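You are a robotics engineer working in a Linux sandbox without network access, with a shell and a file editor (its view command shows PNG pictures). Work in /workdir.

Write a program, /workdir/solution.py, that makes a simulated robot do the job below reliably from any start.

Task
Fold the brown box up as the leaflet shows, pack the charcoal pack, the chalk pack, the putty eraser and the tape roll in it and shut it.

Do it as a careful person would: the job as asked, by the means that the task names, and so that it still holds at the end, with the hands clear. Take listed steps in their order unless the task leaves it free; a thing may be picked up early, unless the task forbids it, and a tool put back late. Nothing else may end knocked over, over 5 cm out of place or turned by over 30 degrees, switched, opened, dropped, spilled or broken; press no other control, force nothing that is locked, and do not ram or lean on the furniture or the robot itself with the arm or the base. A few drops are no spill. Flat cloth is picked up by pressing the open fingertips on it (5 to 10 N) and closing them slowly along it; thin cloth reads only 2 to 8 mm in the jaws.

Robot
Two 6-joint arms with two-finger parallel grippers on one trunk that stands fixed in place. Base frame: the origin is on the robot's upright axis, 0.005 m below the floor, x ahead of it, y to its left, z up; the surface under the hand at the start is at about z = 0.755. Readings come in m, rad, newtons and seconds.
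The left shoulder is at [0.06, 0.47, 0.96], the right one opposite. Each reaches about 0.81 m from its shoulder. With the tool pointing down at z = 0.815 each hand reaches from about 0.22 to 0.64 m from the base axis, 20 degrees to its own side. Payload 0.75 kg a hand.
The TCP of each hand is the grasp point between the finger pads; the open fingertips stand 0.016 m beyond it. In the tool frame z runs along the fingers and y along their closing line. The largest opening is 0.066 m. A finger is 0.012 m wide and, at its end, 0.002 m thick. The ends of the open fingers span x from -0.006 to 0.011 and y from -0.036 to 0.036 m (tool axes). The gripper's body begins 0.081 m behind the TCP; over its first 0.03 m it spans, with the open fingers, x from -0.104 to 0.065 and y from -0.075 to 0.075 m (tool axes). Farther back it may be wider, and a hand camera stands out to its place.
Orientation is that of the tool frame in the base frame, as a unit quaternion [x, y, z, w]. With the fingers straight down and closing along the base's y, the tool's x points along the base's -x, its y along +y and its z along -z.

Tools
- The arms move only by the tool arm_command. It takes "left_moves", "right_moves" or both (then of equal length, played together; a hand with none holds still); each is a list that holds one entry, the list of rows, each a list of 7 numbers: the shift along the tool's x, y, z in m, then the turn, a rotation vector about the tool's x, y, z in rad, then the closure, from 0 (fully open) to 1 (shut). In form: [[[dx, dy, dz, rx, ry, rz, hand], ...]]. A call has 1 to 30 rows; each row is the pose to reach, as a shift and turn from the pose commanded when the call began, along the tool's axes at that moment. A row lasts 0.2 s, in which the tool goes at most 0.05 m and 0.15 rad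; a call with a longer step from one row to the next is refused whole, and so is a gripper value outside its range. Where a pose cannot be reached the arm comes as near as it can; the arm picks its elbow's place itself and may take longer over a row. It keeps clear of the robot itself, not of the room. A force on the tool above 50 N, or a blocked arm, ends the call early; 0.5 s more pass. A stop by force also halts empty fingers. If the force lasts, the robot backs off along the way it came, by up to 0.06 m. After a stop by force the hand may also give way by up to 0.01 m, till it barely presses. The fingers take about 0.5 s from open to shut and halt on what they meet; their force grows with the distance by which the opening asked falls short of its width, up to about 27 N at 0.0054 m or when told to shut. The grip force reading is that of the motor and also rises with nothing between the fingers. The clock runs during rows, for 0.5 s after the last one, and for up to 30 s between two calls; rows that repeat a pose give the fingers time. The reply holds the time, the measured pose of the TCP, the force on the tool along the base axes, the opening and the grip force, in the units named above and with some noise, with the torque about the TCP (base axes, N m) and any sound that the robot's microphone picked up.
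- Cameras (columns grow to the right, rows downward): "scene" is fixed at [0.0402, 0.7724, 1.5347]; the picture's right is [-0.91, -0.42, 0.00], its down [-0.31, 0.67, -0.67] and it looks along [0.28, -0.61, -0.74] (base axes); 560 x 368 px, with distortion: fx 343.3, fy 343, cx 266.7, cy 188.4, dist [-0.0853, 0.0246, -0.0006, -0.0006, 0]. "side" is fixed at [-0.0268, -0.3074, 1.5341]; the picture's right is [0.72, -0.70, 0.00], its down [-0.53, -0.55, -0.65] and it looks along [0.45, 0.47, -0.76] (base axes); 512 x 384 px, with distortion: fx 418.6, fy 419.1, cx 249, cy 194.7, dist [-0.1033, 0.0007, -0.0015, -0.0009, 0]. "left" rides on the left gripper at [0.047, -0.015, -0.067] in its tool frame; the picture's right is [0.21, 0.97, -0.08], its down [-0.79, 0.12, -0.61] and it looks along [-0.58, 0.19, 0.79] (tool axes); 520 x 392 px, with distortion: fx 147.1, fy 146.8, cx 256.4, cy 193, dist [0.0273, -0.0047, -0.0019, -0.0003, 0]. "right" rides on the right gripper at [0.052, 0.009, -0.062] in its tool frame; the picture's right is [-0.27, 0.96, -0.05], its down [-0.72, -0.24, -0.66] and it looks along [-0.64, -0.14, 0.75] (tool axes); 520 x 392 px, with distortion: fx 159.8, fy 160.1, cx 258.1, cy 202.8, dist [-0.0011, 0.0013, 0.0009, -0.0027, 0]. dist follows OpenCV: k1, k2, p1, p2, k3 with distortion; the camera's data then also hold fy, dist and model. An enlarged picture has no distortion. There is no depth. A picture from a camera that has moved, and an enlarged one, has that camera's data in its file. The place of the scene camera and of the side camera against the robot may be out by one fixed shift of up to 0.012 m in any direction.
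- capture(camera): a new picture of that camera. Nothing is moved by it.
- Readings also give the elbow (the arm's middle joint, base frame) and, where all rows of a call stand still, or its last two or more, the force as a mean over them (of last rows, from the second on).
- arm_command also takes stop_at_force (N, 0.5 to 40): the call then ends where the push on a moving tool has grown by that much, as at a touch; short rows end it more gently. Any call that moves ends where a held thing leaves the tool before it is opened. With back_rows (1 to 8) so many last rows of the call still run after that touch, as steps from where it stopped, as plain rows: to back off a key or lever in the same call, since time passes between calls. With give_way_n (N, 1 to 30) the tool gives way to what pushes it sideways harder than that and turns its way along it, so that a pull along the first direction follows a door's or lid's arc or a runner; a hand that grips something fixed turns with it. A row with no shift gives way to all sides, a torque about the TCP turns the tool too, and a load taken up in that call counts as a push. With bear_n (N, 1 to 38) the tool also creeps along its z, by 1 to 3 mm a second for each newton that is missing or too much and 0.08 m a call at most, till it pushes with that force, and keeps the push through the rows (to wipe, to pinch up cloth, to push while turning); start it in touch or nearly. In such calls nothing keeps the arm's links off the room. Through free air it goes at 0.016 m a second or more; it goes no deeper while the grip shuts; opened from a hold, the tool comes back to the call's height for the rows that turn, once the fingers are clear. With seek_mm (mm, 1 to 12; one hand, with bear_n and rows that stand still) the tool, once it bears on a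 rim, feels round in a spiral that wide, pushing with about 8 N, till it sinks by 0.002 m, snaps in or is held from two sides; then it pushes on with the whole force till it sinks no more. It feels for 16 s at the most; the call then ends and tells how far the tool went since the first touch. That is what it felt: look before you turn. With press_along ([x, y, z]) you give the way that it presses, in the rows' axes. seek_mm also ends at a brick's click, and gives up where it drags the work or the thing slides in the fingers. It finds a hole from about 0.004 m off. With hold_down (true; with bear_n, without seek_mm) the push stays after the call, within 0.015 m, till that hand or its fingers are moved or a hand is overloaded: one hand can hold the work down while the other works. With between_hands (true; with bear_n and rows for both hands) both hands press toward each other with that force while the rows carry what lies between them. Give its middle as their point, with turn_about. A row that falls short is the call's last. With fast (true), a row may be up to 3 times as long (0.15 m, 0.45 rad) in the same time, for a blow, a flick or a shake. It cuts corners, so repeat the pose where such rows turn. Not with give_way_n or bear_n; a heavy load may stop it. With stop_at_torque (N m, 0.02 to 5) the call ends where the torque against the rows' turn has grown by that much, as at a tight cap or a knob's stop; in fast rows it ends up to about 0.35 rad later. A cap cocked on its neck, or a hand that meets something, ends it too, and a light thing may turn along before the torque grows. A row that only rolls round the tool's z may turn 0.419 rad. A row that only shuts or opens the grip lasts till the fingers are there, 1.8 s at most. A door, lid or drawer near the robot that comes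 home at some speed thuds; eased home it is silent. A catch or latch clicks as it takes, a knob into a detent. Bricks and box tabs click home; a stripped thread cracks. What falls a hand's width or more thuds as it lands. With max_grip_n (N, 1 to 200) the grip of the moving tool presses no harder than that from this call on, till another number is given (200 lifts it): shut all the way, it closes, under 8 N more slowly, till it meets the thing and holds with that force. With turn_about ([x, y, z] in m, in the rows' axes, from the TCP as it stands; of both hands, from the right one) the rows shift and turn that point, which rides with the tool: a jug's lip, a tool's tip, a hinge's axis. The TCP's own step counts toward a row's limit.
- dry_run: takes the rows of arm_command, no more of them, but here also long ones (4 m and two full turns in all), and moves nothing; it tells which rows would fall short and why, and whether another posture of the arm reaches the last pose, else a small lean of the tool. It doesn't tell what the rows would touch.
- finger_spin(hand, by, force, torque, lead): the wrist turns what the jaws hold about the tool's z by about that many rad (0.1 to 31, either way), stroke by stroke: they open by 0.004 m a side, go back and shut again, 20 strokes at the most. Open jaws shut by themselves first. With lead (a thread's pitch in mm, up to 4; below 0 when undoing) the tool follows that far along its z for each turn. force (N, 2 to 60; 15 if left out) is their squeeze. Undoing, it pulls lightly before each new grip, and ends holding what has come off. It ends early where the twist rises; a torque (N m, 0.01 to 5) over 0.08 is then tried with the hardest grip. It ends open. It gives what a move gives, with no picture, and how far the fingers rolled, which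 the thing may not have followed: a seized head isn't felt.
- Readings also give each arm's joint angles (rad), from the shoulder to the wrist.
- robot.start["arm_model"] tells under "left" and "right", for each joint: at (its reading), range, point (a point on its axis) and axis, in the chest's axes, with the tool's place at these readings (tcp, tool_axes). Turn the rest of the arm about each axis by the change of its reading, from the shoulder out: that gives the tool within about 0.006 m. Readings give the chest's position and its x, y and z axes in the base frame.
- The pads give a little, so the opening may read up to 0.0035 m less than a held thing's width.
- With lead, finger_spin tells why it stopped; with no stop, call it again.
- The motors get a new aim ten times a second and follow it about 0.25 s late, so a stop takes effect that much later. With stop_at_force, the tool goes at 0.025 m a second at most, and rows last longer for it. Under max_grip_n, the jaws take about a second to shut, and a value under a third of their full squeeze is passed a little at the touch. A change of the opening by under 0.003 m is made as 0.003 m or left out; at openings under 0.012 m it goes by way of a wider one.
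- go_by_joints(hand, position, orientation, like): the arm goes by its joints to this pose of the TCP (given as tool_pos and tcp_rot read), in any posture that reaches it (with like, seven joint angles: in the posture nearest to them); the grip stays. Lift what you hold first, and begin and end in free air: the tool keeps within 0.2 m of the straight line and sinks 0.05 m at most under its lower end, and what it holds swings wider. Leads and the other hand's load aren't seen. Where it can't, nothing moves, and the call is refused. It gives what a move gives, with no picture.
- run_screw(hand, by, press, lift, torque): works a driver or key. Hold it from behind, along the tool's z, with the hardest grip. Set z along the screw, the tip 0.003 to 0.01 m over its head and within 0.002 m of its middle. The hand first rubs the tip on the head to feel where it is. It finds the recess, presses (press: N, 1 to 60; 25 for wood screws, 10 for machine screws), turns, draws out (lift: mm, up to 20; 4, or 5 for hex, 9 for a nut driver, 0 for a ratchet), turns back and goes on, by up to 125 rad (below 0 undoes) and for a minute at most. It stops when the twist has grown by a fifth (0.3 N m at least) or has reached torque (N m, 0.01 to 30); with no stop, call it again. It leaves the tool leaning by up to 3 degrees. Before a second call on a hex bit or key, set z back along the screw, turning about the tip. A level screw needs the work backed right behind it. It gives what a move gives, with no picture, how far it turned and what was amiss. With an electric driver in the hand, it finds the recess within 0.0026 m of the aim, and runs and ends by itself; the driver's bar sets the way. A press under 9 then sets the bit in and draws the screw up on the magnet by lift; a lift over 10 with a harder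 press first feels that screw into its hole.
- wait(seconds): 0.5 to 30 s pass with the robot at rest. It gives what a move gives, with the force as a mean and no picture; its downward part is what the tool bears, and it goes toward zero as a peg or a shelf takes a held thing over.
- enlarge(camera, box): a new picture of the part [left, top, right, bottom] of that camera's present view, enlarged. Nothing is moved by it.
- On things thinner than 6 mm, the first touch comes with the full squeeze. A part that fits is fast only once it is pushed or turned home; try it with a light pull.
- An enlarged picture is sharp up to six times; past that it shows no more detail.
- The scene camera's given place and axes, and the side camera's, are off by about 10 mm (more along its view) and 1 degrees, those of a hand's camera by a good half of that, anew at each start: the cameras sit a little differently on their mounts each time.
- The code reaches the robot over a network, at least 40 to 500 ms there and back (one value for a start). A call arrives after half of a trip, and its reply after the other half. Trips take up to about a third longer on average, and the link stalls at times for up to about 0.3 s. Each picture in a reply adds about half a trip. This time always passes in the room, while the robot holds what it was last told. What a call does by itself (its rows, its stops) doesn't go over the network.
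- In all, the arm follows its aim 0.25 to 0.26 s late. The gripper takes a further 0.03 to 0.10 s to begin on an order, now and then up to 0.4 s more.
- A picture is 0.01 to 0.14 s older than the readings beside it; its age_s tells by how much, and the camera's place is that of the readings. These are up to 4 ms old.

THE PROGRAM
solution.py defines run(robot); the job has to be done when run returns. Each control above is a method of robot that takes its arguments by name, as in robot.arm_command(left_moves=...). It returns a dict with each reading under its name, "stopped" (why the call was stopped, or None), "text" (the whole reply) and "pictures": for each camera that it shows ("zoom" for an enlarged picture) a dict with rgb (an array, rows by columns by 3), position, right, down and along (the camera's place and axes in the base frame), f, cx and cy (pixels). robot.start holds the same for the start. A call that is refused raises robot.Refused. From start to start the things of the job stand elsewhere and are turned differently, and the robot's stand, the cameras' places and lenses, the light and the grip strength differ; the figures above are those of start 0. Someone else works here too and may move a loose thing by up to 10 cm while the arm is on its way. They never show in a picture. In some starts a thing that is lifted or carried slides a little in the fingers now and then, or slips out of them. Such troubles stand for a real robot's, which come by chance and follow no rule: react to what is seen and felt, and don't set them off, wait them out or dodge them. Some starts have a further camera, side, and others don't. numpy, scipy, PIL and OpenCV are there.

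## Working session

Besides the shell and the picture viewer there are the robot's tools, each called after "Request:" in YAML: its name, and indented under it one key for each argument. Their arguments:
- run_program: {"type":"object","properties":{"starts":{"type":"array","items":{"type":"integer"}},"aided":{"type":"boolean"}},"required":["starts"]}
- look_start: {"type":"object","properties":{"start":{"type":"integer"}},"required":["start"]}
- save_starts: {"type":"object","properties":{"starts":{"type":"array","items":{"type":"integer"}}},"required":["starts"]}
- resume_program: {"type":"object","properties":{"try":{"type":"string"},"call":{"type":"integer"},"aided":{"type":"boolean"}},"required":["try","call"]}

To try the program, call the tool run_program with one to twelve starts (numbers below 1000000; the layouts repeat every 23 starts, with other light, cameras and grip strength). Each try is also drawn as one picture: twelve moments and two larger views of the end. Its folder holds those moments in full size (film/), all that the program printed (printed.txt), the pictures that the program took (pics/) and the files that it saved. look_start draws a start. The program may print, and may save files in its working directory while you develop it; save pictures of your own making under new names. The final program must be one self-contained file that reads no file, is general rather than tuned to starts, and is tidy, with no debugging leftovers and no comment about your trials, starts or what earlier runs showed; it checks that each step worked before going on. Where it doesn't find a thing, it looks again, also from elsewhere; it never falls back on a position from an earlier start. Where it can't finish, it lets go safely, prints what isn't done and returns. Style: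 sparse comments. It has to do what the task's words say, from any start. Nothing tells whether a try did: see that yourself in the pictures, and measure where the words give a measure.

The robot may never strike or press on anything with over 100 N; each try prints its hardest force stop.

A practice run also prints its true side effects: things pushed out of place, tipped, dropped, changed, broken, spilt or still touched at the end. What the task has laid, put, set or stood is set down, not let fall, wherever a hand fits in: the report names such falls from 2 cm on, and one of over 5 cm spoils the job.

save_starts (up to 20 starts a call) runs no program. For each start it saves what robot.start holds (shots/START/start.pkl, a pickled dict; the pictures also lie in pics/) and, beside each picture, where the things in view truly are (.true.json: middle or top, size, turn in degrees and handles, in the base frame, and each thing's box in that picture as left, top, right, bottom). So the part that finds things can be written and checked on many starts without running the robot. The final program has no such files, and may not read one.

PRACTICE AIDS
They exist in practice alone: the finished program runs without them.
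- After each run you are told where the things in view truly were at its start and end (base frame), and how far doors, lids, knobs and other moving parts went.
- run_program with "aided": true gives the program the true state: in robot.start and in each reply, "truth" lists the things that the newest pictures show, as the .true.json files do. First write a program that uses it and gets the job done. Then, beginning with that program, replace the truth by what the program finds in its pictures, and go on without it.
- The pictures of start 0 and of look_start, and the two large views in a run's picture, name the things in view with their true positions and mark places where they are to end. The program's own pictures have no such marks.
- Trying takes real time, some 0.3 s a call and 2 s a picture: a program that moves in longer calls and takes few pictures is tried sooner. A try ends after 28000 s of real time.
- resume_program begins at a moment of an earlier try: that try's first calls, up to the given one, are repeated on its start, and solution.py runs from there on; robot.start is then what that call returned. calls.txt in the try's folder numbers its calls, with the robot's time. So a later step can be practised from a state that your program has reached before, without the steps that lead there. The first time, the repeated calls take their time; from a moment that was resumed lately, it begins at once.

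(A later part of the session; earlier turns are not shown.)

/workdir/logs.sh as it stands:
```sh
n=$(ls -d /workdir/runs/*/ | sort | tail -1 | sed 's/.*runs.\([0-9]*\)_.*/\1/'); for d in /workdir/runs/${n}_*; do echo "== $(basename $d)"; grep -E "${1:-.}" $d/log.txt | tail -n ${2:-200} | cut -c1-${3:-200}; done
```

```bash
cd /workdir; ./logs.sh '^(#|  #)' 200 170
```

```text
== 058_start1
#43 THINGS char [595,-40] d1 z-0 -1° | chal [523,-59] d1 z0 0° | putt [448,-47] d2 z-1 1° | tape [366,-45] d1 z-1 0°
#109 LOOK [393,202] -23 d[0,0] a0.96 
#109 SURVEY [393. 202. 743.] off [ 1. -2. -0.] agree 0.85 edge [0.24, -0.08] board [482. -54.] [305. 116.   8.]
#131 LOOK [407,234] -1 d[0,0] a0.91 s-=28(-0)
#147 LOOK [413,234] 0 d[0,0] a0.90 s-=42(+1)
#167 LOOK [404,236] 1 d[0,0] a0.83 s-=76(-0)
#190 LOOK [399,237] 0 d[0,0] a0.69 s+=28(-0)
#208 LOOK [395,238] 0 d[-1,0] a0.74 s+=43(-3)
#226 LOOK [405,238] 0 d[0,0] a0.78 s+=82(-0)
#254 LOOK [406,236] -2 d[0,0] a0.80 fe-=88(+0)
#278 LOOK [405,235] -2 d[0,1] a0.86 fe+=87(-0)
#305 LOOK [405,240] -1 d[0,1] a0.81 front=51(-1) top=8(+3) inner=2(-1)
#322 LOOK [403,242] -1 d[0,0] a0.80 front=46(+0) top=9(-2) inner=61(+2)
#368 LOOK [406,250] 0 d[0,1] a0.75 front=53(-1) top=20(+4) inner=75(-4)
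#368 TROUBLE 7 the tabs of the front wall did not click @ lock_front:1580
#379 LOOK [406,250] 0 d[0,1] a0.77 front=53(-1) top=20(+4) inner=75(-3)
#420 LOOK [409,242] 0 d[0,-1] a0.77 front=53(-4) top=21(+18) inner=75(-14)
#420 TROUBLE 7 the tabs of the front wall did not click @ lock_front:1580
#431 LOOK [409,242] 0 d[0,0] a0.74 front=53(-1) top=21(+5) inner=75(-4)
#432 TROUBLE 7 the hands are in each other's way @ lock_front:1536 choose_both:999
#END GAVE UP the hands are in each other's way
== 058_start3
#43 THINGS char [555,-108] d1 z1 0° | chal [482,-129] d2 z-0 0° | putt [416,-105] d0 z1 -1° | tape [326,-133] d2 z-0 0°
#97 LOOK [515,180] -5 d[0,0] a0.99 
#97 SURVEY [515. 180. 755.] off [ 4. -5.  0.] agree 0.94 edge [0.27, 0.04] board [ 457. -119.] [346. 124.   8.]
#113 LOOK [518,179] -5 d[0,0] a0.98 s-=-0(+0)
#129 LOOK [517,178] -6 d[0,0] a0.99 s-=0(+0)
  #141 ! stopped in row 5 (left hand): the held thing left the tool; the commanded pose is now the measured one
#150 LOOK [420,235] 0 d[0,-1] a0.96 s-=16(-1)
#167 LOOK [427,234] 0 d[-1,0] a0.96 s-=36(-0)
#185 LOOK [433,233] 0 d[0,0] a0.96 s-=47(+0)
#205 LOOK [408,236] 1 d[0,0] a0.89 s-=81(-1)
#222 LOOK [409,234] 2 d[-1,-1] a0.92 s+=-0(-1)
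#240 LOOK [409,232] 2 d[0,-1] a0.92 s+=-0(-1)
#255 LOOK [408,230] 2 d[0,-1] a0.92 s+=-0(-1)
#273 LOOK [409,230] 2 d[0,-1] a0.93 s+=0(-1)
#290 LOOK [407,227] 3 d[0,-1] a0.92 s+=0(-1)
#308 LOOK [404,225] 3 d[0,-1] a0.92 s+=-0(-1)
#326 LOOK [404,223] 4 d[0,-1] a0.92 s+=0(-1)
#342 LOOK [404,221] 4 d[0,-1] a0.92 s+=0(-1)
#358 LOOK [404,219] 5 d[-1,-1] a0.91 s+=0(-1)
#375 LOOK [403,216] 6 d[0,-1] a0.92 s+=0(-1)
#391 LOOK [404,214] 6 d[0,0] a0.90 s+=-0(-1)
#409 LOOK [402,213] 7 d[0,-1] a0.89 s+=-0(-1)
#409 TROUBLE 2 a side does not stay up @ raise_side:1371
#420 LOOK [402,213] 7 d[0,-1] a0.89 s+=-0(-1)
#435 LOOK [402,211] 7 d[0,0] a0.89 s+=0(-1)
#452 LOOK [402,208] 8 d[-1,-1] a0.90 s+=0(-1)
#469 LOOK [403,206] 8 d[0,-1] a0.90 s+=-0(-1)
#487 LOOK [401,203] 9 d[0,-1] a0.89 s+=0(-1)
#505 LOOK [402,201] 10 d[-1,-1] a0.89 s+=0(-1)
#520 LOOK [401,200] 10 d[0,-1] a0.89 s+=0(-0)
#538 LOOK [399,197] 11 d[0,-1] a0.89 s+=0(-1)
#555 LOOK [400,194] 11 d[-1,-1] a0.88 s+=0(-0)
#573 LOOK [398,192] 12 d[0,-1] a0.88 s+=0(-0)
#588 LOOK [397,188] 12 d[0,-1] a0.87 s+=0(-1)
#606 LOOK [398,186] 13 d[0,-1] a0.86 s+=0(-0)
#622 LOOK [397,185] 14 d[0,-1] a0.87 s+=0(-0)
#622 TROUBLE 2 a side does not stay up @ raise_side:1371
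#633 LOOK [397,185] 14 d[0,-1] a0.86 s+=0(-0)
#648 LOOK [392,182] 15 d[-1,0] a0.86 s+=0(-0)
#666 LOOK [394,182] 15 d[-1,-1] a0.85 s+=-0(-0)
#683 LOOK [395,179] 15 d[0,-1] a0.85 s+=0(-1)
#699 LOOK [395,177] 16 d[0,-1] a0.85 s+=0(-0)
#717 LOOK [394,174] 16 d[0,-1] a0.83 s+=0(-0)
#733 LOOK [395,171] 17 d[0,0] a0.82 s+=0(-0)
#750 LOOK [395,169] 17 d[0,-1] a0.83 s+=0(-0)
#767 LOOK [394,167] 18 d[0,-1] a0.84 s+=0(-0)
#783 LOOK [396,165] 18 d[0,-1] a0.84 s+=0(-0)
#801 LOOK [394,161] 19 d[0,0] a0.85 s+=0(-0)
#816 LOOK [396,159] 20 d[0,-1] a0.85 s+=0(-0)
#834 LOOK [395,156] 20 d[0,-1] a0.85 s+=0(-0)
#834 TROUBLE 2 a side does not stay up @ raise_side:1371
#END GAVE UP a side does not stay up
== 058_start5
#45 THINGS char [607,-46] d1 z-1 -1° | chal [537,-49] d0 z-0 1° | putt [460,-51] d1 z-0 0° | tape [352,-63] d2 z-1 0°
#82 LOOK [507,254] 35 d[0,0] a1.00 
#82 SURVEY [507. 254. 755.] off [4. 1. 0.] agree 0.9 edge [0.29, -0.14] board [483. -70.] [336. 116.   8.]
#104 LOOK [410,233] 0 d[0,1] a0.92 s-=21(-2)
#122 LOOK [417,231] 1 d[0,1] a0.95 s-=37(-0)
  #133 ! stopped in row 2 (left hand): the held thing left the tool; the commanded pose is now the measured one
#142 LOOK [424,231] 1 d[0,1] a0.94 s-=56(+0)
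#162 LOOK [404,234] 0 d[0,1] a0.96 s-=81(-3)
#184 LOOK [397,235] -1 d[0,1] a0.91 s+=22(-1)
#201 LOOK [393,236] -1 d[0,1] a0.93 s+=38(-2)
  #212 ! stopped in row 4 (left hand): the held thing left the tool; the commanded pose is now the measured one
#221 LOOK [388,238] -2 d[-1,1] a0.96 s+=57(-1)
#239 LOOK [406,234] 0 d[0,1] a0.97 s+=81(+0)
#265 LOOK [410,233] -2 d[0,1] a0.94 fe-=87(-0)
#290 LOOK [409,231] -2 d[0,1] a0.95 fe+=87(-0)
#319 LOOK [409,234] -1 d[0,1] a0.87 front=51(+0) top=11(-2) inner=2(+2)
#333 LOOK [408,237] -1 d[0,0] a0.82 front=49(-0) top=13(-4) inner=55(+4)
  #373 ! heard: click, click
#385 LOOK [408,233] 2 d[0,0] a0.87 front=89(+0) top=89(-1) inner=90(+1)
#413 LOOK [406,234] 2 d[0,0] a0.92 be-=86(+1)
#438 LOOK [406,231] 2 d[0,0] a0.95 be+=86(+1)
#457 LOOK [401,109] 0 d[-1,0] a0.78 top=79(+10) inner=100(-10) back=34(-1) lid=-1(+1)
#482 LOOK [399,106] 0 d[-1,1] a0.80 back=34(-0) w-=62(+0)
#506 LOOK [397,105] 0 d[-1,0] a0.85 back=34(+0) w+=61(+0)
#521 LOOK [401,104] 1 d[-1,0] a0.80 back=33(-1) w-=96(-4)
#536 LOOK [400,104] 0 d[-1,1] a0.81 back=30(-0) w+=97(+1)
#552 LOOK [401,106] 0 d[-1,1] a0.82 back=30(+1) flap=58(-1)
#568 LOOK [392,93] 10 d[-1,1] a0.69 
#574 LOOK [392,93] 10 d[-1,1] a0.71 
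#580 THINGS char [607,-47] d1 z-1 0° | chal [538,-50] d1 z-0 1° | putt [460,-51] d2 z-0 1° | tape [352,-63] d3 z-1 0°
#601 LOOK [392,93] 10 d[-1,1] a0.73 
#607 THINGS char [607,-47] d1 z-1 0° | chal [538,-50] d1 z-0 0° | putt [460,-51] d2 z-0 -1° | tape [342,140] d2 z-0 0°
#630 LOOK [394,94] 10 d[-1,1] a0.72 
#636 THINGS char [607,-46] d1 z-1 -1° | chal [538,-50] d1 z-0 0° | putt [350,39] d1 z2 1° | tape [344,141] d1 z-0 0°
#660 LOOK [395,93] 10 d[-1,1] a0.72 
#666 THINGS char [608,-47] d1 z-1 0° | chal [427,69] d1 z1 -1° | putt [350,39] d1 z2 0° | tape [344,140] d2 z-0 0°
#689 LOOK [395,93] 10 d[-1,1] a0.71 
#695 THINGS char [410,129] d2 z1 -1° | chal [429,67] d1 z1 -1° | putt [350,39] d1 z2 0° | tape [340,143] d1 z-0 0°
#END top=79 s-=89 inner=100 front=90 fe-=90 be-=89 s+=89 fe+=90 be+=89 back=87 flap=86 w-=96 lid=93 w+=97
== 058_start6
#46 THINGS char [596,-152] d0 z-0 -0° | chal [487,-157] d1 z-1 1° | putt [405,-178] d1 z-1 -1° | tape [330,-189] d1 z-1 0°
#122 LOOK [415,99] 24 d[0,0] a0.87 
#122 SURVEY [415.  99. 753.] off [-4.  2.  0.] agree 0.72 edge [0.25, -0.04] board [ 458. -176.] [337. 126.   8.]
#141 LOOK [398,235] -1 d[1,-1] a0.91 s+=21(-1)
#158 LOOK [395,235] 0 d[1,0] a0.97 s+=38(-2)
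  #167 ! stopped in row 17 (left hand): the held thing left the tool; the commanded pose is now the measured one
#177 LOOK [390,235] -1 d[0,0] a0.97 s+=58(-0)
#194 LOOK [405,237] 0 d[0,0] a0.97 s+=81(-0)
#209 LOOK [407,235] -1 d[0,0] a0.98 s-=0(+0)
#224 LOOK [408,235] -1 d[0,0] a0.98 s-=-0(+1)
#243 LOOK [411,234] 0 d[1,-1] a0.95 s-=21(-1)
#259 LOOK [418,235] 0 d[0,-1] a0.94 s-=38(-0)
#276 LOOK [426,235] 1 d[0,0] a0.92 s-=58(+0)
#293 LOOK [406,236] 0 d[1,-1] a0.90 s-=81(-0)
#320 LOOK [402,234] 1 d[1,-1] a0.91 fe-=86(-0)
#348 LOOK [399,233] 1 d[1,-1] a0.91 fe+=87(-5)
#374 LOOK [398,236] 1 d[1,0] a0.82 front=52(-1) top=1(+3) inner=2(-2)
#389 LOOK [394,238] 2 d[1,-1] a0.73 front=48(-3) top=1(+1) inner=65(+3)
#439 LOOK [391,283] 2 d[1,-1] a0.67 front=52(-3) top=2(+10) inner=68(-7)
#439 TROUBLE 7 the tabs of the front wall did not click @ lock_front:1580
#450 LOOK [391,283] 2 d[1,0] a0.72 front=52(-2) top=2(-4) inner=68(+7)
#493 LOOK [392,290] 2 d[0,0] a0.66 front=47(-5) top=2(+22) inner=69(-16)
#493 TROUBLE 7 the tabs of the front wall did not click @ lock_front:1580
#504 LOOK [392,290] 2 d[1,0] a0.67 front=47(-3) top=2(-1) inner=69(+5)
#557 LOOK [387,338] 3 d[1,1] a0.62 front=52(-4) top=2(+6) inner=69(-3)
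#557 TROUBLE 7 the tabs of the front wall did not click @ lock_front:1580
#END GAVE UP the tabs of the front wall did not click
```

```bash
cd /workdir && ls && wc -l src/*.py && cat src/job.py
```

```text
a1.py
a10.py
a11.py
a12.py
a13.py
a14.py
a15.py
a2.py
a3.py
a4.py
a5.py
a6.py
a7.py
a8.py
a9.py
build.py
d2.py
dump.py
ed.py
fits.pkl
last.sh
layouts.pkl
lib.py
logs.sh
mont.py
off.py
pics
r2.py
rec.py
rect.py
runs
shots
solution.py
src
src_ctx3
src_ctx4
src_ctx5
src_ctx6
src_ctx7
start0
t1.py
t2.py
t3.py
t4.py
t5.py
t6.py
t7.py
t8.py
top.py
v
   221 src/arm.py
   179 src/box.py
   194 src/dev.py
    39 src/e1.py
     6 src/e2.py
     3 src/e3.py
   406 src/job.py
   102 src/kin.py
    69 src/main.py
   169 src/pack.py
   196 src/plan.py
   228 src/see.py
    71 src/shut.py
   145 src/things.py
   199 src/watch.py
  2227 total


class Folder(Watcher):
    def __init__(self, robot):
        super().__init__(robot)
        self.keeps = 0.59

    def dwell(self, seconds):
        self.rig.take(self.rig.robot.wait(seconds=seconds))

    def carry(self, goal, lift=0):
        """Slides the box, held in the left hand, to a better place."""
        start, grip = self.box.T, inv(self.box.T) @ raised(self.left.goal, lift)
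        P = apply(inv(start), placed(self.box.frames()[EDGE_PANEL], EDGE_POINT))[::4]
        needed, path = min(self.board_distance(apply(start, P)), 15 * MM), []
        for s in np.linspace(0, 1, 7)[1:]:
            T = blend(start, goal, s)
            while self.board_distance(apply(T, P)) < needed:
                T[1, 3] += 3 * MM
            path.append(T @ grip)
        self.rig.move(self.left, path, step=8 * MM)
        self.box = Box(goal, self.box.angles)

    def roll_up(self, name, roll, push, lift=0):
        """Turns the left hand, and with it the clamped panel, about the crease, and lets go."""
        arm, rig, C, T = self.left, self.rig, self.box.crease(name), self.left.goal

        def turned(angle, height):
            return raised(turn_about(C[:3, 3], C[:3, 1] * angle * DEG) @ T, height)

        rig.move(arm, [turned(a, lift * min(a / 30, 1)) for a in range(5, roll + 1, 5)], step=5 * MM, push=push, rest=12)
        rig.move(arm, [turned(roll - 18, lift / 2)], step=5 * MM, push=push)
        rig.move(arm, [turned(roll - 20, 2)], 52 * MM, rest=1)
        rig.move(arm, [turned(0, 8), turned(0, 75)])

    def pry(self, name):
        """Lifts a flat side by its back ear, gripped edge to edge: the inner fingertip slides into the slit beside the back wall."""
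        arm, rig, angle, press = self.left, self.rig, max(self.box.angles[name], 0) * DEG, -6 * EZ
        width = 39.5 * math.cos(angle) - 2.3 * math.sin(angle)
        middle = -3.2 - width / 2
        options = [(cost + (55 - roll) / 60, (s, roll)) for cost, s in stances(name, [112], (0, 6, -6)) for roll in (55, 45, 35, 25)]
        here, there = self.box, Box(self.station(FRONT_STATION))
        s, roll = self.choose(arm, options, lambda o: [o[0].at(box, 0, z, t, width) for box, z, t in (
            (here, 60, -3), (here, 2, -3), (there, 2, 0), (there, 2, o[1] / 2), (there, 6, o[1]))])
        self.approach(arm, s.at(here, middle, 1.5, -2.3, 0), (width + 12) * MM)
        rig.move(arm, [s.at(here, middle, 0, -2.3, 0)], push=press, rest=1)
        rig.move(arm, [arm.goal] * 5, (width + np.linspace(8.5, -5.5, 5)) * MM, push=press, rest=2, max_grip_n=200)
        if abs(arm.opening / MM - width + 1) < 3:
            rig.move(arm, [arm.goal], (width + 1.5) * MM, push=press, rest=2)
            rig.move(arm, [s.at(here, middle, -1.5, 0, 0)], push=press, rest=1)
            rig.move(arm, [arm.goal], (width - 8) * MM, push=press, rest=3)
        if abs(arm.opening / MM - width + 1) > 3:
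            rig.move(arm, [raised(arm.goal, 60)], 50 * MM)
            return 0
        self.carry(there.T, 1)
        self.roll_up(name, roll, -2 * EZ, 2)
        return roll

    def lever(self, name):
        """Raises a lifted side further: one fingertip pins the crease, the other clamps the cut edge."""
        arm, rig, press = self.left, self.rig, -12 * EZ
        x, _, z = apply(inv(self.box.crease(name)), self.box.point(name, name[1] * 136.5, 0)) / MM
        gap = 7 - x + min(z / 6, 3)
        options = [(cost + (50 - roll) / 40, (s, roll)) for cost, s in stances(name, (0, 35, -35, 70, -70)) for roll in (50, 40, 30)]
        s, roll = self.choose(arm, options, lambda o: [o[0].at(self.box, 2, z, t, gap) for z, t in ((60, 0), (2, 0), (2, o[1] / 2), (12, o[1]))])
        self.approach(arm, s.at(self.box, 2, 1.5, -1, gap), gap * MM)
        rig.move(arm, [arm.goal], push=press, rest=1)
        rig.move(arm, [s.at(self.box, 1, 1.5, -1, gap - 9)], (gap - 24) * MM, push=press, rest=3, max_grip_n=9)
        self.roll_up(name, roll, press)
        return self.box.angles[name] + roll

    def bend_over(self, name):
        """Takes a half-raised side between the fingers and bends it well past upright, as it springs back."""
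        arm, rig = self.left, self.rig
        options = [(cost + abs(lean - 15) / 30, (s, lean)) for cost, s in stances(name, (0, 35, -35, 70, -70))
                   for lean in (5, 10, 15, 20) if self.box.angles[name] + lean > 60]
        found = next(self.ranked(arm, options, lambda o: [o[0].at(self.box, 2, z, -o[1], 42) for z in (70, 12)]
                                 + [o[0].gripping(self.box, 16, a) for a in (100, 134)], 30 * MM), None)
        if found is None:
            return self.lever(name)
        s, lean = found
        self.approach(arm, s.at(self.box, 2, 14, -lean, 42), 42 * MM)
        x = 1.5 - 11 * math.tan((lean + 2) * DEG)
        gaps = np.array([30, 24, 18, 14, 10, 6, 3, 0])
        rig.move(arm, [s.at(self.box, x, 11, -lean, max(g, 3)) for g in gaps], gaps * MM, step=2 * MM, rest=2, max_grip_n=22)
        rig.move(arm, [s.gripping(self.box, 11.5, 85)], step=5 * MM)
        self.box = self.box.bent({name: 85})
        self.carry(self.station(FRONT_STATION))
        rig.move(arm, [s.gripping(self.box, 11.5, a, 5) for a in (100, 115, 125, 135)], step=5 * MM)
        self.dwell(10)
        rig.move(arm, [s.gripping(self.box, 11.5, a, 0) for a in (120, 100, 86)], step=5 * MM)
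        self.let_go(arm, 36)
        return 135

    def raise_side(self, name):
        for _ in range(12):
            reached = self.pry(name) if self.box.angles[name] < 12 else self.bend_over(name)
            self.look({name: (max(self.keeps * reached, self.box.angles[name]), 14)})
            if reached == 135 and self.box.angles[name] > 66:
                return
        raise Trouble('a side does not stay up')

    def ridge_holds(self, places, height=47):
        """The side of the shut fingers lies on the doubled front wall; their tips would slide off it."""
        return [(cost + abs(roll + 58) / 60, s.at(self.box, 22, height - 15 * math.tan((66 + roll) * DEG), roll, 0))
                for cost, s in stances('front', places, (0, 12, -12, 24, -24)) for roll in (-45, -52, -58, -66)]

    def flat_holds(self, side):
        arm = self.right
        holds = [(abs(turn) / 900 + abs(swing) / 300, self.leaning(arm, p, turn, least, rot(EZ * swing * DEG) @ self.toward_shoulder(arm, p)))
                 for p in [self.at(side * u, -182, 1.5) for u in (70, 35, 0, -35)]
                 for least in (0, 15, 30, 45) for turn in (0, 70, -70, 140, -140) for swing in (0, 40, -40)]
        return [(cost + 1 + T[2, 2], T) for cost, T in holds]

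    def steady(self, holds, options, poses_of, box=None):
        """Picks one of the options for the left hand, and has the right one hold the box down out of its way."""
        self.park(self.left)
        self.park(self.right)
        option, T = self.choose_both(self.left, options, poses_of, holds, lambda T: [T, raised(T, 50)], box=box)
        self.press_on(self.right, [(0, T)])
        return option

    def press_on(self, arm, holds):
        T = self.choose(arm, holds, lambda T: [T], 0, Box(self.box.T))
        self.approach(arm, T, 0)
        self.rig.move(arm, [T], push=-10 * EZ, rest=1)

    def withdraw(self, arm):
        self.rise(arm, 50)
        self.park(arm)

    def turn_ear(self, name):
        arm, rig, side = self.left, self.rig, name[1]
        end = side * (1 if name[0] == 'back ear' else -1)
        first, most = self.box.angles[name], min(86 / self.keeps, 155)

        def held(angle, flip, tilt, lift=0):
            T = endwise(self.box, name, side * (8 + lift), end, 35, angle, flip)
            tip, closing = apply(T, TIP), T[:3, 1]
            return turn_about(tip, 0.7 * np.cross(closing, closing * [1, 1, 0])) @ turn_about(tip, closing * tilt * DEG) @ T

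        sweep = np.linspace(first, most, 16)
        grip = self.steady(self.flat_holds(-side) if name[0] == 'front ear' else self.ridge_holds((-30, -60)),
                           [(abs(tilt) / 40, (flip, tilt)) for flip in (1, -1) for tilt in (0, 10, -10, 20, -20)],
                           lambda g: [held(first, *g, 50)] + [held(a, *g) for a in sweep[::3]])
        self.approach(arm, held(first, *grip), 24 * MM, 45, 18)
        rig.move(arm, [arm.goal], 0, rest=4, max_grip_n=11)
        rig.move(arm, [held(a, *grip) for a in sweep])
        self.dwell(10)
        rest = most * self.keeps
        rig.move(arm, [held(a, *grip) for a in np.linspace(most, rest + 3, 7)])
        rig.move(arm, [arm.goal], 22 * MM, rest=2)
        self.rise(arm, 55)
        self.withdraw(self.right)
        self.confirm(name, 76, {name: (rest, 20)})

    def grasp(self, arm, T):
        self.approach(arm, T, 30 * MM, 65, 38)
        self.rig.move(arm, [T], 0, rest=4, max_grip_n=22)
        if not 1 * MM < arm.opening < 13 * MM:
            raise Trouble('a wall of the box is not in the fingers')

    def let_go(self, arm, gap=30):
        self.rig.move(arm, [arm.goal], gap * MM, rest=2)
        self.rise(arm)

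    def bring_to(self, wish):
        """Takes the box by a raised side and slides it to where the next step is within reach."""
        here, there = self.box, Box(self.station(wish), self.box.angles)
        move = inv(here.T) @ there.T
        if np.linalg.norm(move[:3, 3]) + 0.1 * abs(move[0, 1]) < 25 * MM:
            return
        options = [(cost + side / 5, s) for side in (-1, 1) for cost, s in stances(('side', side), (30, 0, 60, -30, -60))]
        self.park(self.right)
        s = self.choose(self.left, options, lambda s: [s.gripping(box, r, 89, 0) for box in (here, there) for r in (85, 22)], 30 * MM, Box(here.T))
        self.grasp(self.left, s.gripping(here, 22, here.angles[s.name], 0))
        self.carry(there.T)
        self.let_go(self.left)
        self.look({})

    def raise_front(self):
        """The left hand lifts the box by its near side, the right one gets under the front wall and pushes it up."""
        arm, rig, side = self.right, self.rig, ('side', -1)
        arc = [(-108, 4), (-84, 4), (-77, 17), (-62, 39), (-44, 54), (-24, 63), (-8, 64), (5, 63)]

        def path(option):
            s, rolls = option
            poses = [s.at(self.box, x, z, np.interp(x, (-88, 0), rolls), 0) for x, z in arc]
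            return [raised(poses[0], 50)] + poses

        options = [(abs(tilt) / 100 + abs(along + 76) / 200 + abs(a + 45) / 100 + abs(b + 45) / 100, (Stance('front', along, flip, tilt), (a, b)))
                   for along in (-74, -50) for flip in (1, -1) for tilt in (0, 12, -12, 24, -24)
                   for a, b in ((-45, -45), (-35, -45), (-35, -58), (-30, -70))]
        self.park(self.left)
        poses = path(self.choose(arm, options, path, 0))
        s = self.choose(self.left, stances(side, (20, 45, 70)), lambda s: [s.gripping(self.box, r, 85) for r in (80, 22)], 26 * MM,
                        beside=[arm.solve(T) for T in poses])
        self.approach(arm, poses[1], 0)
        self.grasp(self.left, s.gripping(self.box, 22, self.box.angles[side], 0))
        upright = s.gripping(self.box, 22, 88, 3)
        rig.move(self.left, [upright, raised(upright, 28)], step=5 * MM)
        rig.move(arm, poses[2:3], step=5 * MM)
        rig.move(self.left, [upright], step=5 * MM, push=-3 * EZ)
        rig.move(arm, poses[3:], step=5 * MM, push=self.way(0, 2, 0))
        self.dwell(10)
        rig.move(arm, poses[:4:-1] + [backed(poses[5], 45)], step=5 * MM)
        self.park(arm)
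        self.let_go(self.left)
        self.confirm('front', 43, {'front': (52, 10), 'top': (5, 5), 'inner': (1, 3)})

    def curled(self, angles):
        return self.box.bent(dict(zip(('front', 'top', 'inner'), angles)))

    def crease_inner(self):
        """Bends the inner wall on its own crease; only pushed, it would give at the wall's top instead."""
        arm, rig = self.left, self.rig
        rest = np.array([self.box.angles[k] for k in ('front', 'top', 'inner')])
        front, top = min(rest[0], 30), rest[1] + 11

        def path(option):
            s, most = option
            stages = [rest + [0, 0, max(70 - rest.sum(), 0)], (front + 8, top, 50), (front, top, 75), (front, top, most - front - top)]
            poses = [s.gripping(self.curled(a), 11, a[2], 6 * (a[2] > 45)) for a in stages]
            return [backed(poses[0], 48)] + poses

        options = [(cost + (148 - most) / 20, (s, most)) for cost, s in stances('inner', (0, 15, -15)) for most in (148, 143, 138, 133)]
        s, most = self.choose(arm, options, path, 10 * MM, box=self.curled((0, 0, 0)))
        poses = path((s, most))
        self.travel(arm, poses[0], 36 * MM)
        rig.settle(arm, 1.5 * MM)
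        rig.move(arm, poses[1:2], step=5 * MM)
        rig.move(arm, poses[1:2], 0, rest=5, max_grip_n=22)
        rig.move(arm, poses[2:], step=5 * MM, push=-5 * EZ)
        rig.settle(arm, 2 * MM)
        self.dwell(10)
        inner = self.keeps * (most - front - top)
        rig.move(arm, [s.gripping(self.curled((*rest[:2], inner)), 11, inner, 0)], step=5 * MM)
        rig.move(arm, [arm.goal], 30 * MM, rest=2)
        rig.move(arm, [backed(arm.goal, 50)])
        self.confirm('inner', 44, {'front': (rest[0] - 2, 5), 'top': (rest[1], 3), 'inner': (inner, 12)})

    def lock_front(self):
        """The right hand tips the inner wall over the ears, the left one pinches it down, the right one presses the tabs home."""
        arm, right, rig = self.left, self.right, self.rig
        rest = np.array([self.box.angles[k] for k in ('front', 'top', 'inner')])
        over, last = rest + np.array([0.39, 0.19, 0.42]) * max(166 - rest.sum(), 0), (90, 57, 123)

        def astride(s, angles, radius, roll=13, slack=0):
            """The inner fingertip on the inner wall, the outer finger on the front wall's upper edge."""
            box, r = self.curled(angles), roll * DEG
            tip, edge = apply(inv(box.crease('front')), np.array([box.point('inner', 0, -148.5 - radius, -1.5), box.point('front', 0, -142, -1.5)])) / MM
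            dx, dz = tip[0] - edge[0], edge[2] - tip[2]
            gap = dx * math.cos(r) + dz * math.sin(r) - 0.123 * max(0, dz * math.cos(r) - dx * math.sin(r)) + slack
            return s.at(box, tip[0], tip[2], roll, gap), gap * MM

        def follow(*stages, **options):
            poses, gaps = zip(*[astride(s, *stage) for stage in stages])
            rig.move(arm, poses, gaps, step=3 * MM, **options)

        def tipping(option):
            spots = [self.curled(rest + share * (over - rest)).point('inner', 0, -179, -1.5 - off) for share, off in ((0, 30), (0, 8), (0.3, 0), (0.65, 0), (1, 0))]
            return [option[0].at(self.box, x, z, option[1], 0) for x, _, z in apply(inv(self.box.crease('front')), spots) / MM]

        self.park(arm)
        ridges = [(cost, T) for cost, T in self.ridge_holds([-70], 52) if self.can_push(right, T, 42 * self.way(0, 0.2, -1))]
        s, ridge = self.choose_both(arm, stances('front', (20, 40, 60)), lambda s: [raised(astride(s, over, 32, -18, 14)[0], 30), astride(s, last, 32, 3)[0]],
                                    ridges, lambda T: [raised(T, 40), T], box=self.curled(last))
        self.press_on(arm, [(abs(turn) / 900, self.leaning(arm, self.at(40, 40, 1.5), turn)) for turn in (0, 90, -90)])
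        options = [(cost + abs(roll + 55) / 60, (stance, roll)) for cost, stance in stances('front', (-60, -75), (0, 12, -12, 24, -24)) for roll in (-45, -55, -66)]
        poses = tipping(self.choose(right, options, tipping, 0, self.curled(over), [arm.aim, arm.solve(astride(s, over, 32, -18, 14)[0])]))
        self.travel(right, poses[0], 0)
        rig.move(right, poses[1:2])
        rig.settle(right, 1.5 * MM)
        rig.move(right, poses[2:], step=4 * MM, push=-1.5 * EZ)
        self.box = self.curled(over)
        self.rise(arm, 70)
        self.approach(arm, *astride(s, over, 32, -18, 14), 40, 14)
        follow((over + [3, 0, 0], 32, -18, 1), push=-2 * EZ, max_grip_n=18)
        rig.move(right, [raised(right.goal, 10), backed(raised(right.goal, 20), 60)])
        follow(((82, 13, 84), 32, -16), ((90, 15, 93), 32, -8), ((90, 20, 104), 32, 0), push=-4 * EZ)
        force = 5
        for stage in (((90, 22, 108), 32, 4), ((90, 26, 114), 32, 9), ((90, 30, 120), 33, 13)):
            follow(stage, push=-force * EZ, rest=1)
            while arm.error()[2] < -4 * MM and force < 13:
                force += 2
                follow(stage, push=-force * EZ, rest=1)
            force = max(force - 2, 5)
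        follow(((90, 45, 122), 33, 13, -2), (last, 33, 13, -8), push=-3 * EZ, rest=3)
        self.box, rig.heard = self.curled(last), ''
        for force in (6, 10, 15, 22):
            rig.move(arm, [astride(s, last, 33, 3)[0]], 2 * MM, step=2 * MM, push=-4 * EZ, rest=3, max_grip_n=force)
            if arm.opening < 10.3 * MM:
                break
        if 6 * MM < arm.opening < 14 * MM:
            rig.move(arm, [arm.goal], push=-4 * EZ, rest=1, max_grip_n=6)
            self.approach(right, raised(ridge, 8), 0, 30, 4)
            for force in range(12, 61, 6):
                push = force * self.way(0, 0.2, -1)
                if 'click' in rig.heard or np.linalg.norm(right.force) > 40 or right.error()[2] > 15 * MM or not self.can_push(right, ridge, push):
                    break
                rig.move(right, [ridge], step=3 * MM, push=push, rest=2)
            if 'click' in rig.heard:
                rig.move(arm, [arm.goal], 24 * MM, rest=3)
            rig.move(right, [ridge], push=-10 * EZ)
        self.withdraw(right)
        rig.move(arm, [s.at(self.box, 40, 20, 0, 60)], 60 * MM, step=3 * MM, rest=2)
        self.rise(arm, 70)
        if 'click' not in rig.heard:
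            self.look({'front': (55, 12), 'top': (40, 15), 'inner': (70, 12)})
            raise Trouble('the tabs of the front wall did not click')
        self.box = self.box.bent({(name, side): 89 for name in ('side', 'front ear') for side in (-1, 1)})
        self.look({'front': (89.5, 1), 'top': (88, 2), 'inner': (91, 2)})

    def raise_back(self):
        """Tips the box over its back crease by the front wall, so that the table bends the back wall up."""
        arm, rig = self.left, self.rig

        def tipped(s, box, angle):
            C = box.crease('back')
            return raised(turn_about(C[:3, 3], -C[:3, 1] * angle * DEG) @ s.gripping(box, 16, 90, min(angle / 3, 6)) @ pose(None, s.flip * 3.5 * MM * EY), 3)

        here = self.box
        options = [(cost + abs(y - LID_STATION[1]) * 8 + (88 - most) / 30, (s, there, most)) for y in LID_STATION[1] + np.array([0, 0.04, 0.08, 0.13])
                   for there in [Box(self.station((LID_STATION[0], y)), here.angles)] for cost, s in stances('front', [0], (0, 10, -10)) for most in (88, 78, 68)]
        s, there, most = self.choose(arm, options, lambda o: [raised(tipped(o[0], here, 0), 60)] + [tipped(o[0], o[1], a) for a in np.linspace(0, o[2], 5)],
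                                     20 * MM, Box(here.T))
        self.grasp(arm, raised(tipped(s, here, 0), -3))
        self.carry(there.T)
        rig.move(arm, [tipped(s, there, a) for a in np.linspace(0, most, 12)], max_grip_n=200)
        self.dwell(10)
        rig.move(arm, [tipped(s, there, a) for a in np.linspace(most, 0, 12)])
        rig.move(arm, [raised(arm.goal, -4)], step=2 * MM, push=-2 * EZ)
        self.let_go(arm)
        self.confirm('back', 14, {'back': (self.keeps * most - 20, 9), 'lid': (0, 3)}, ['base', 'back'])

    def pinch(self, T, gap=30, short=32):
        """Slides the left hand's fingers over a panel's edge and shuts them."""
        arm, rig = self.left, self.rig
        self.travel(arm, backed(T, short), gap * MM)
        rig.settle(arm, 1.5 * MM)
        rig.move(arm, [T], step=4 * MM)
        rig.settle(arm, 1.5 * MM)
        rig.move(arm, [T], 0, rest=5, max_grip_n=22)
        if not 1 * MM < arm.opening < 8 * MM:
            raise Trouble('a panel of the box is not in the fingers')

    def unpinch(self):
        self.rig.move(self.left, [self.left.goal], 26 * MM, rest=2)
        self.rig.move(self.left, [backed(self.left.goal, 35)])

    def start_wing(self, name):
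        """Takes a flat wing by its end while the lid stands in the air, and turns it up."""
        def path(option):
            s, lead = option
            poses = [s.gripping(self.box, 22, self.box.angles[name], lead)] + [s.gripping(self.box, 22, a, 6) for a in (45, 70, 90, 105)]
            return [backed(poses[0], 36)] + poses

        options = [(abs(tilt - 75) / 100 + lead / 50, (Stance(name, 60, flip, tilt * name[1]), lead))
                   for flip in (1, -1) for tilt in (85, 75, 65, 55) for lead in (0, 12, 24)]
        poses = path(self.steady(self.ridge_holds((-30, -60)), options, path))
        self.pinch(poses[1], 30, 36)
        self.rig.move(self.left, poses[2:], step=5 * MM)
        self.dwell(5)
        self.rig.move(self.left, [poses[3]], step=5 * MM)
        self.unpinch()
        self.withdraw(self.right)
        self.confirm(name, 40, {'back': (self.box.angles['back'], 4), name: (self.keeps * 107, 14)})

    def fold_wing(self, name, most=162):
        """Lays the lid on the table and bends a wing far over, as it springs back."""
        arm, rig, flat = self.left, self.rig, self.box.bent({'back': 0, 'lid': 0})

        def path(option):
            s, lead, last = option
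            first = s.gripping(self.box, 24, self.box.angles[name], lead)
            return ([backed(first, 32), first, s.gripping(self.box, 24, 80)] + [s.gripping(flat, 24, a, 6) for a in (95, 112, last - 6)]
                    + [s.gripping(flat, 24, a, last - a) for a in np.linspace(last - 6, most, 4)[1:]])

        options = [(cost + abs(lead - 10) / 60 + (136 - last) / 20, (s, lead, last))
                   for cost, s in stances(name, (20, 50, -10), (0, 10, -10, 20, -20)) for lead in (0, 10, 20, 30) for last in (136, 130)]
        option = self.choose(arm, options, path, 10 * MM, flat.bent({name: 0}))
        poses = path(option)
        self.pinch(poses[1])
        rig.move(arm, poses[2:6], step=5 * MM, push=-2 * EZ)
        rig.move(arm, poses[6:], step=3 * MM, push=-12 * EZ, rest=1, max_grip_n=12)
        self.dwell(10)
        rest = self.keeps * most
        rig.move(arm, [poses[5], poses[4], option[0].gripping(self.box.bent({'back': self.box.angles['back'] - 1}), 24, rest + 2, 0)], step=5 * MM)
        self.unpinch()
        self.confirm(name, 86, {'back': (self.box.angles['back'], 4), name: (rest, 8)})

    def fold_flap(self):
        """The flap is bent only a little past square: its spring is what will hold the lid shut."""
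        def path(option):
            s, lead = option
            poses = [s.gripping(self.box, 22, self.box.angles['flap'], lead)] + [s.gripping(self.box, 22, a, 6) for a in (56, 80, 98)]
            return [backed(poses[0], 32)] + poses

        options = [(cost + abs(lead - 10) / 60, (s, lead)) for cost, s in stances('flap', (0, 30, -30)) for lead in (0, 10, 20, 30)]
        poses = path(self.choose(self.left, options, path, 10 * MM))
        self.pinch(poses[1])
        self.rig.move(self.left, poses[2:], step=5 * MM)
        self.dwell(5)
        self.rig.move(self.left, poses[3:1:-1], step=5 * MM)
        self.unpinch()
        self.confirm('flap', 46, {'back': (self.box.angles['back'], 4), 'flap': (self.keeps * 100, 12)})
```

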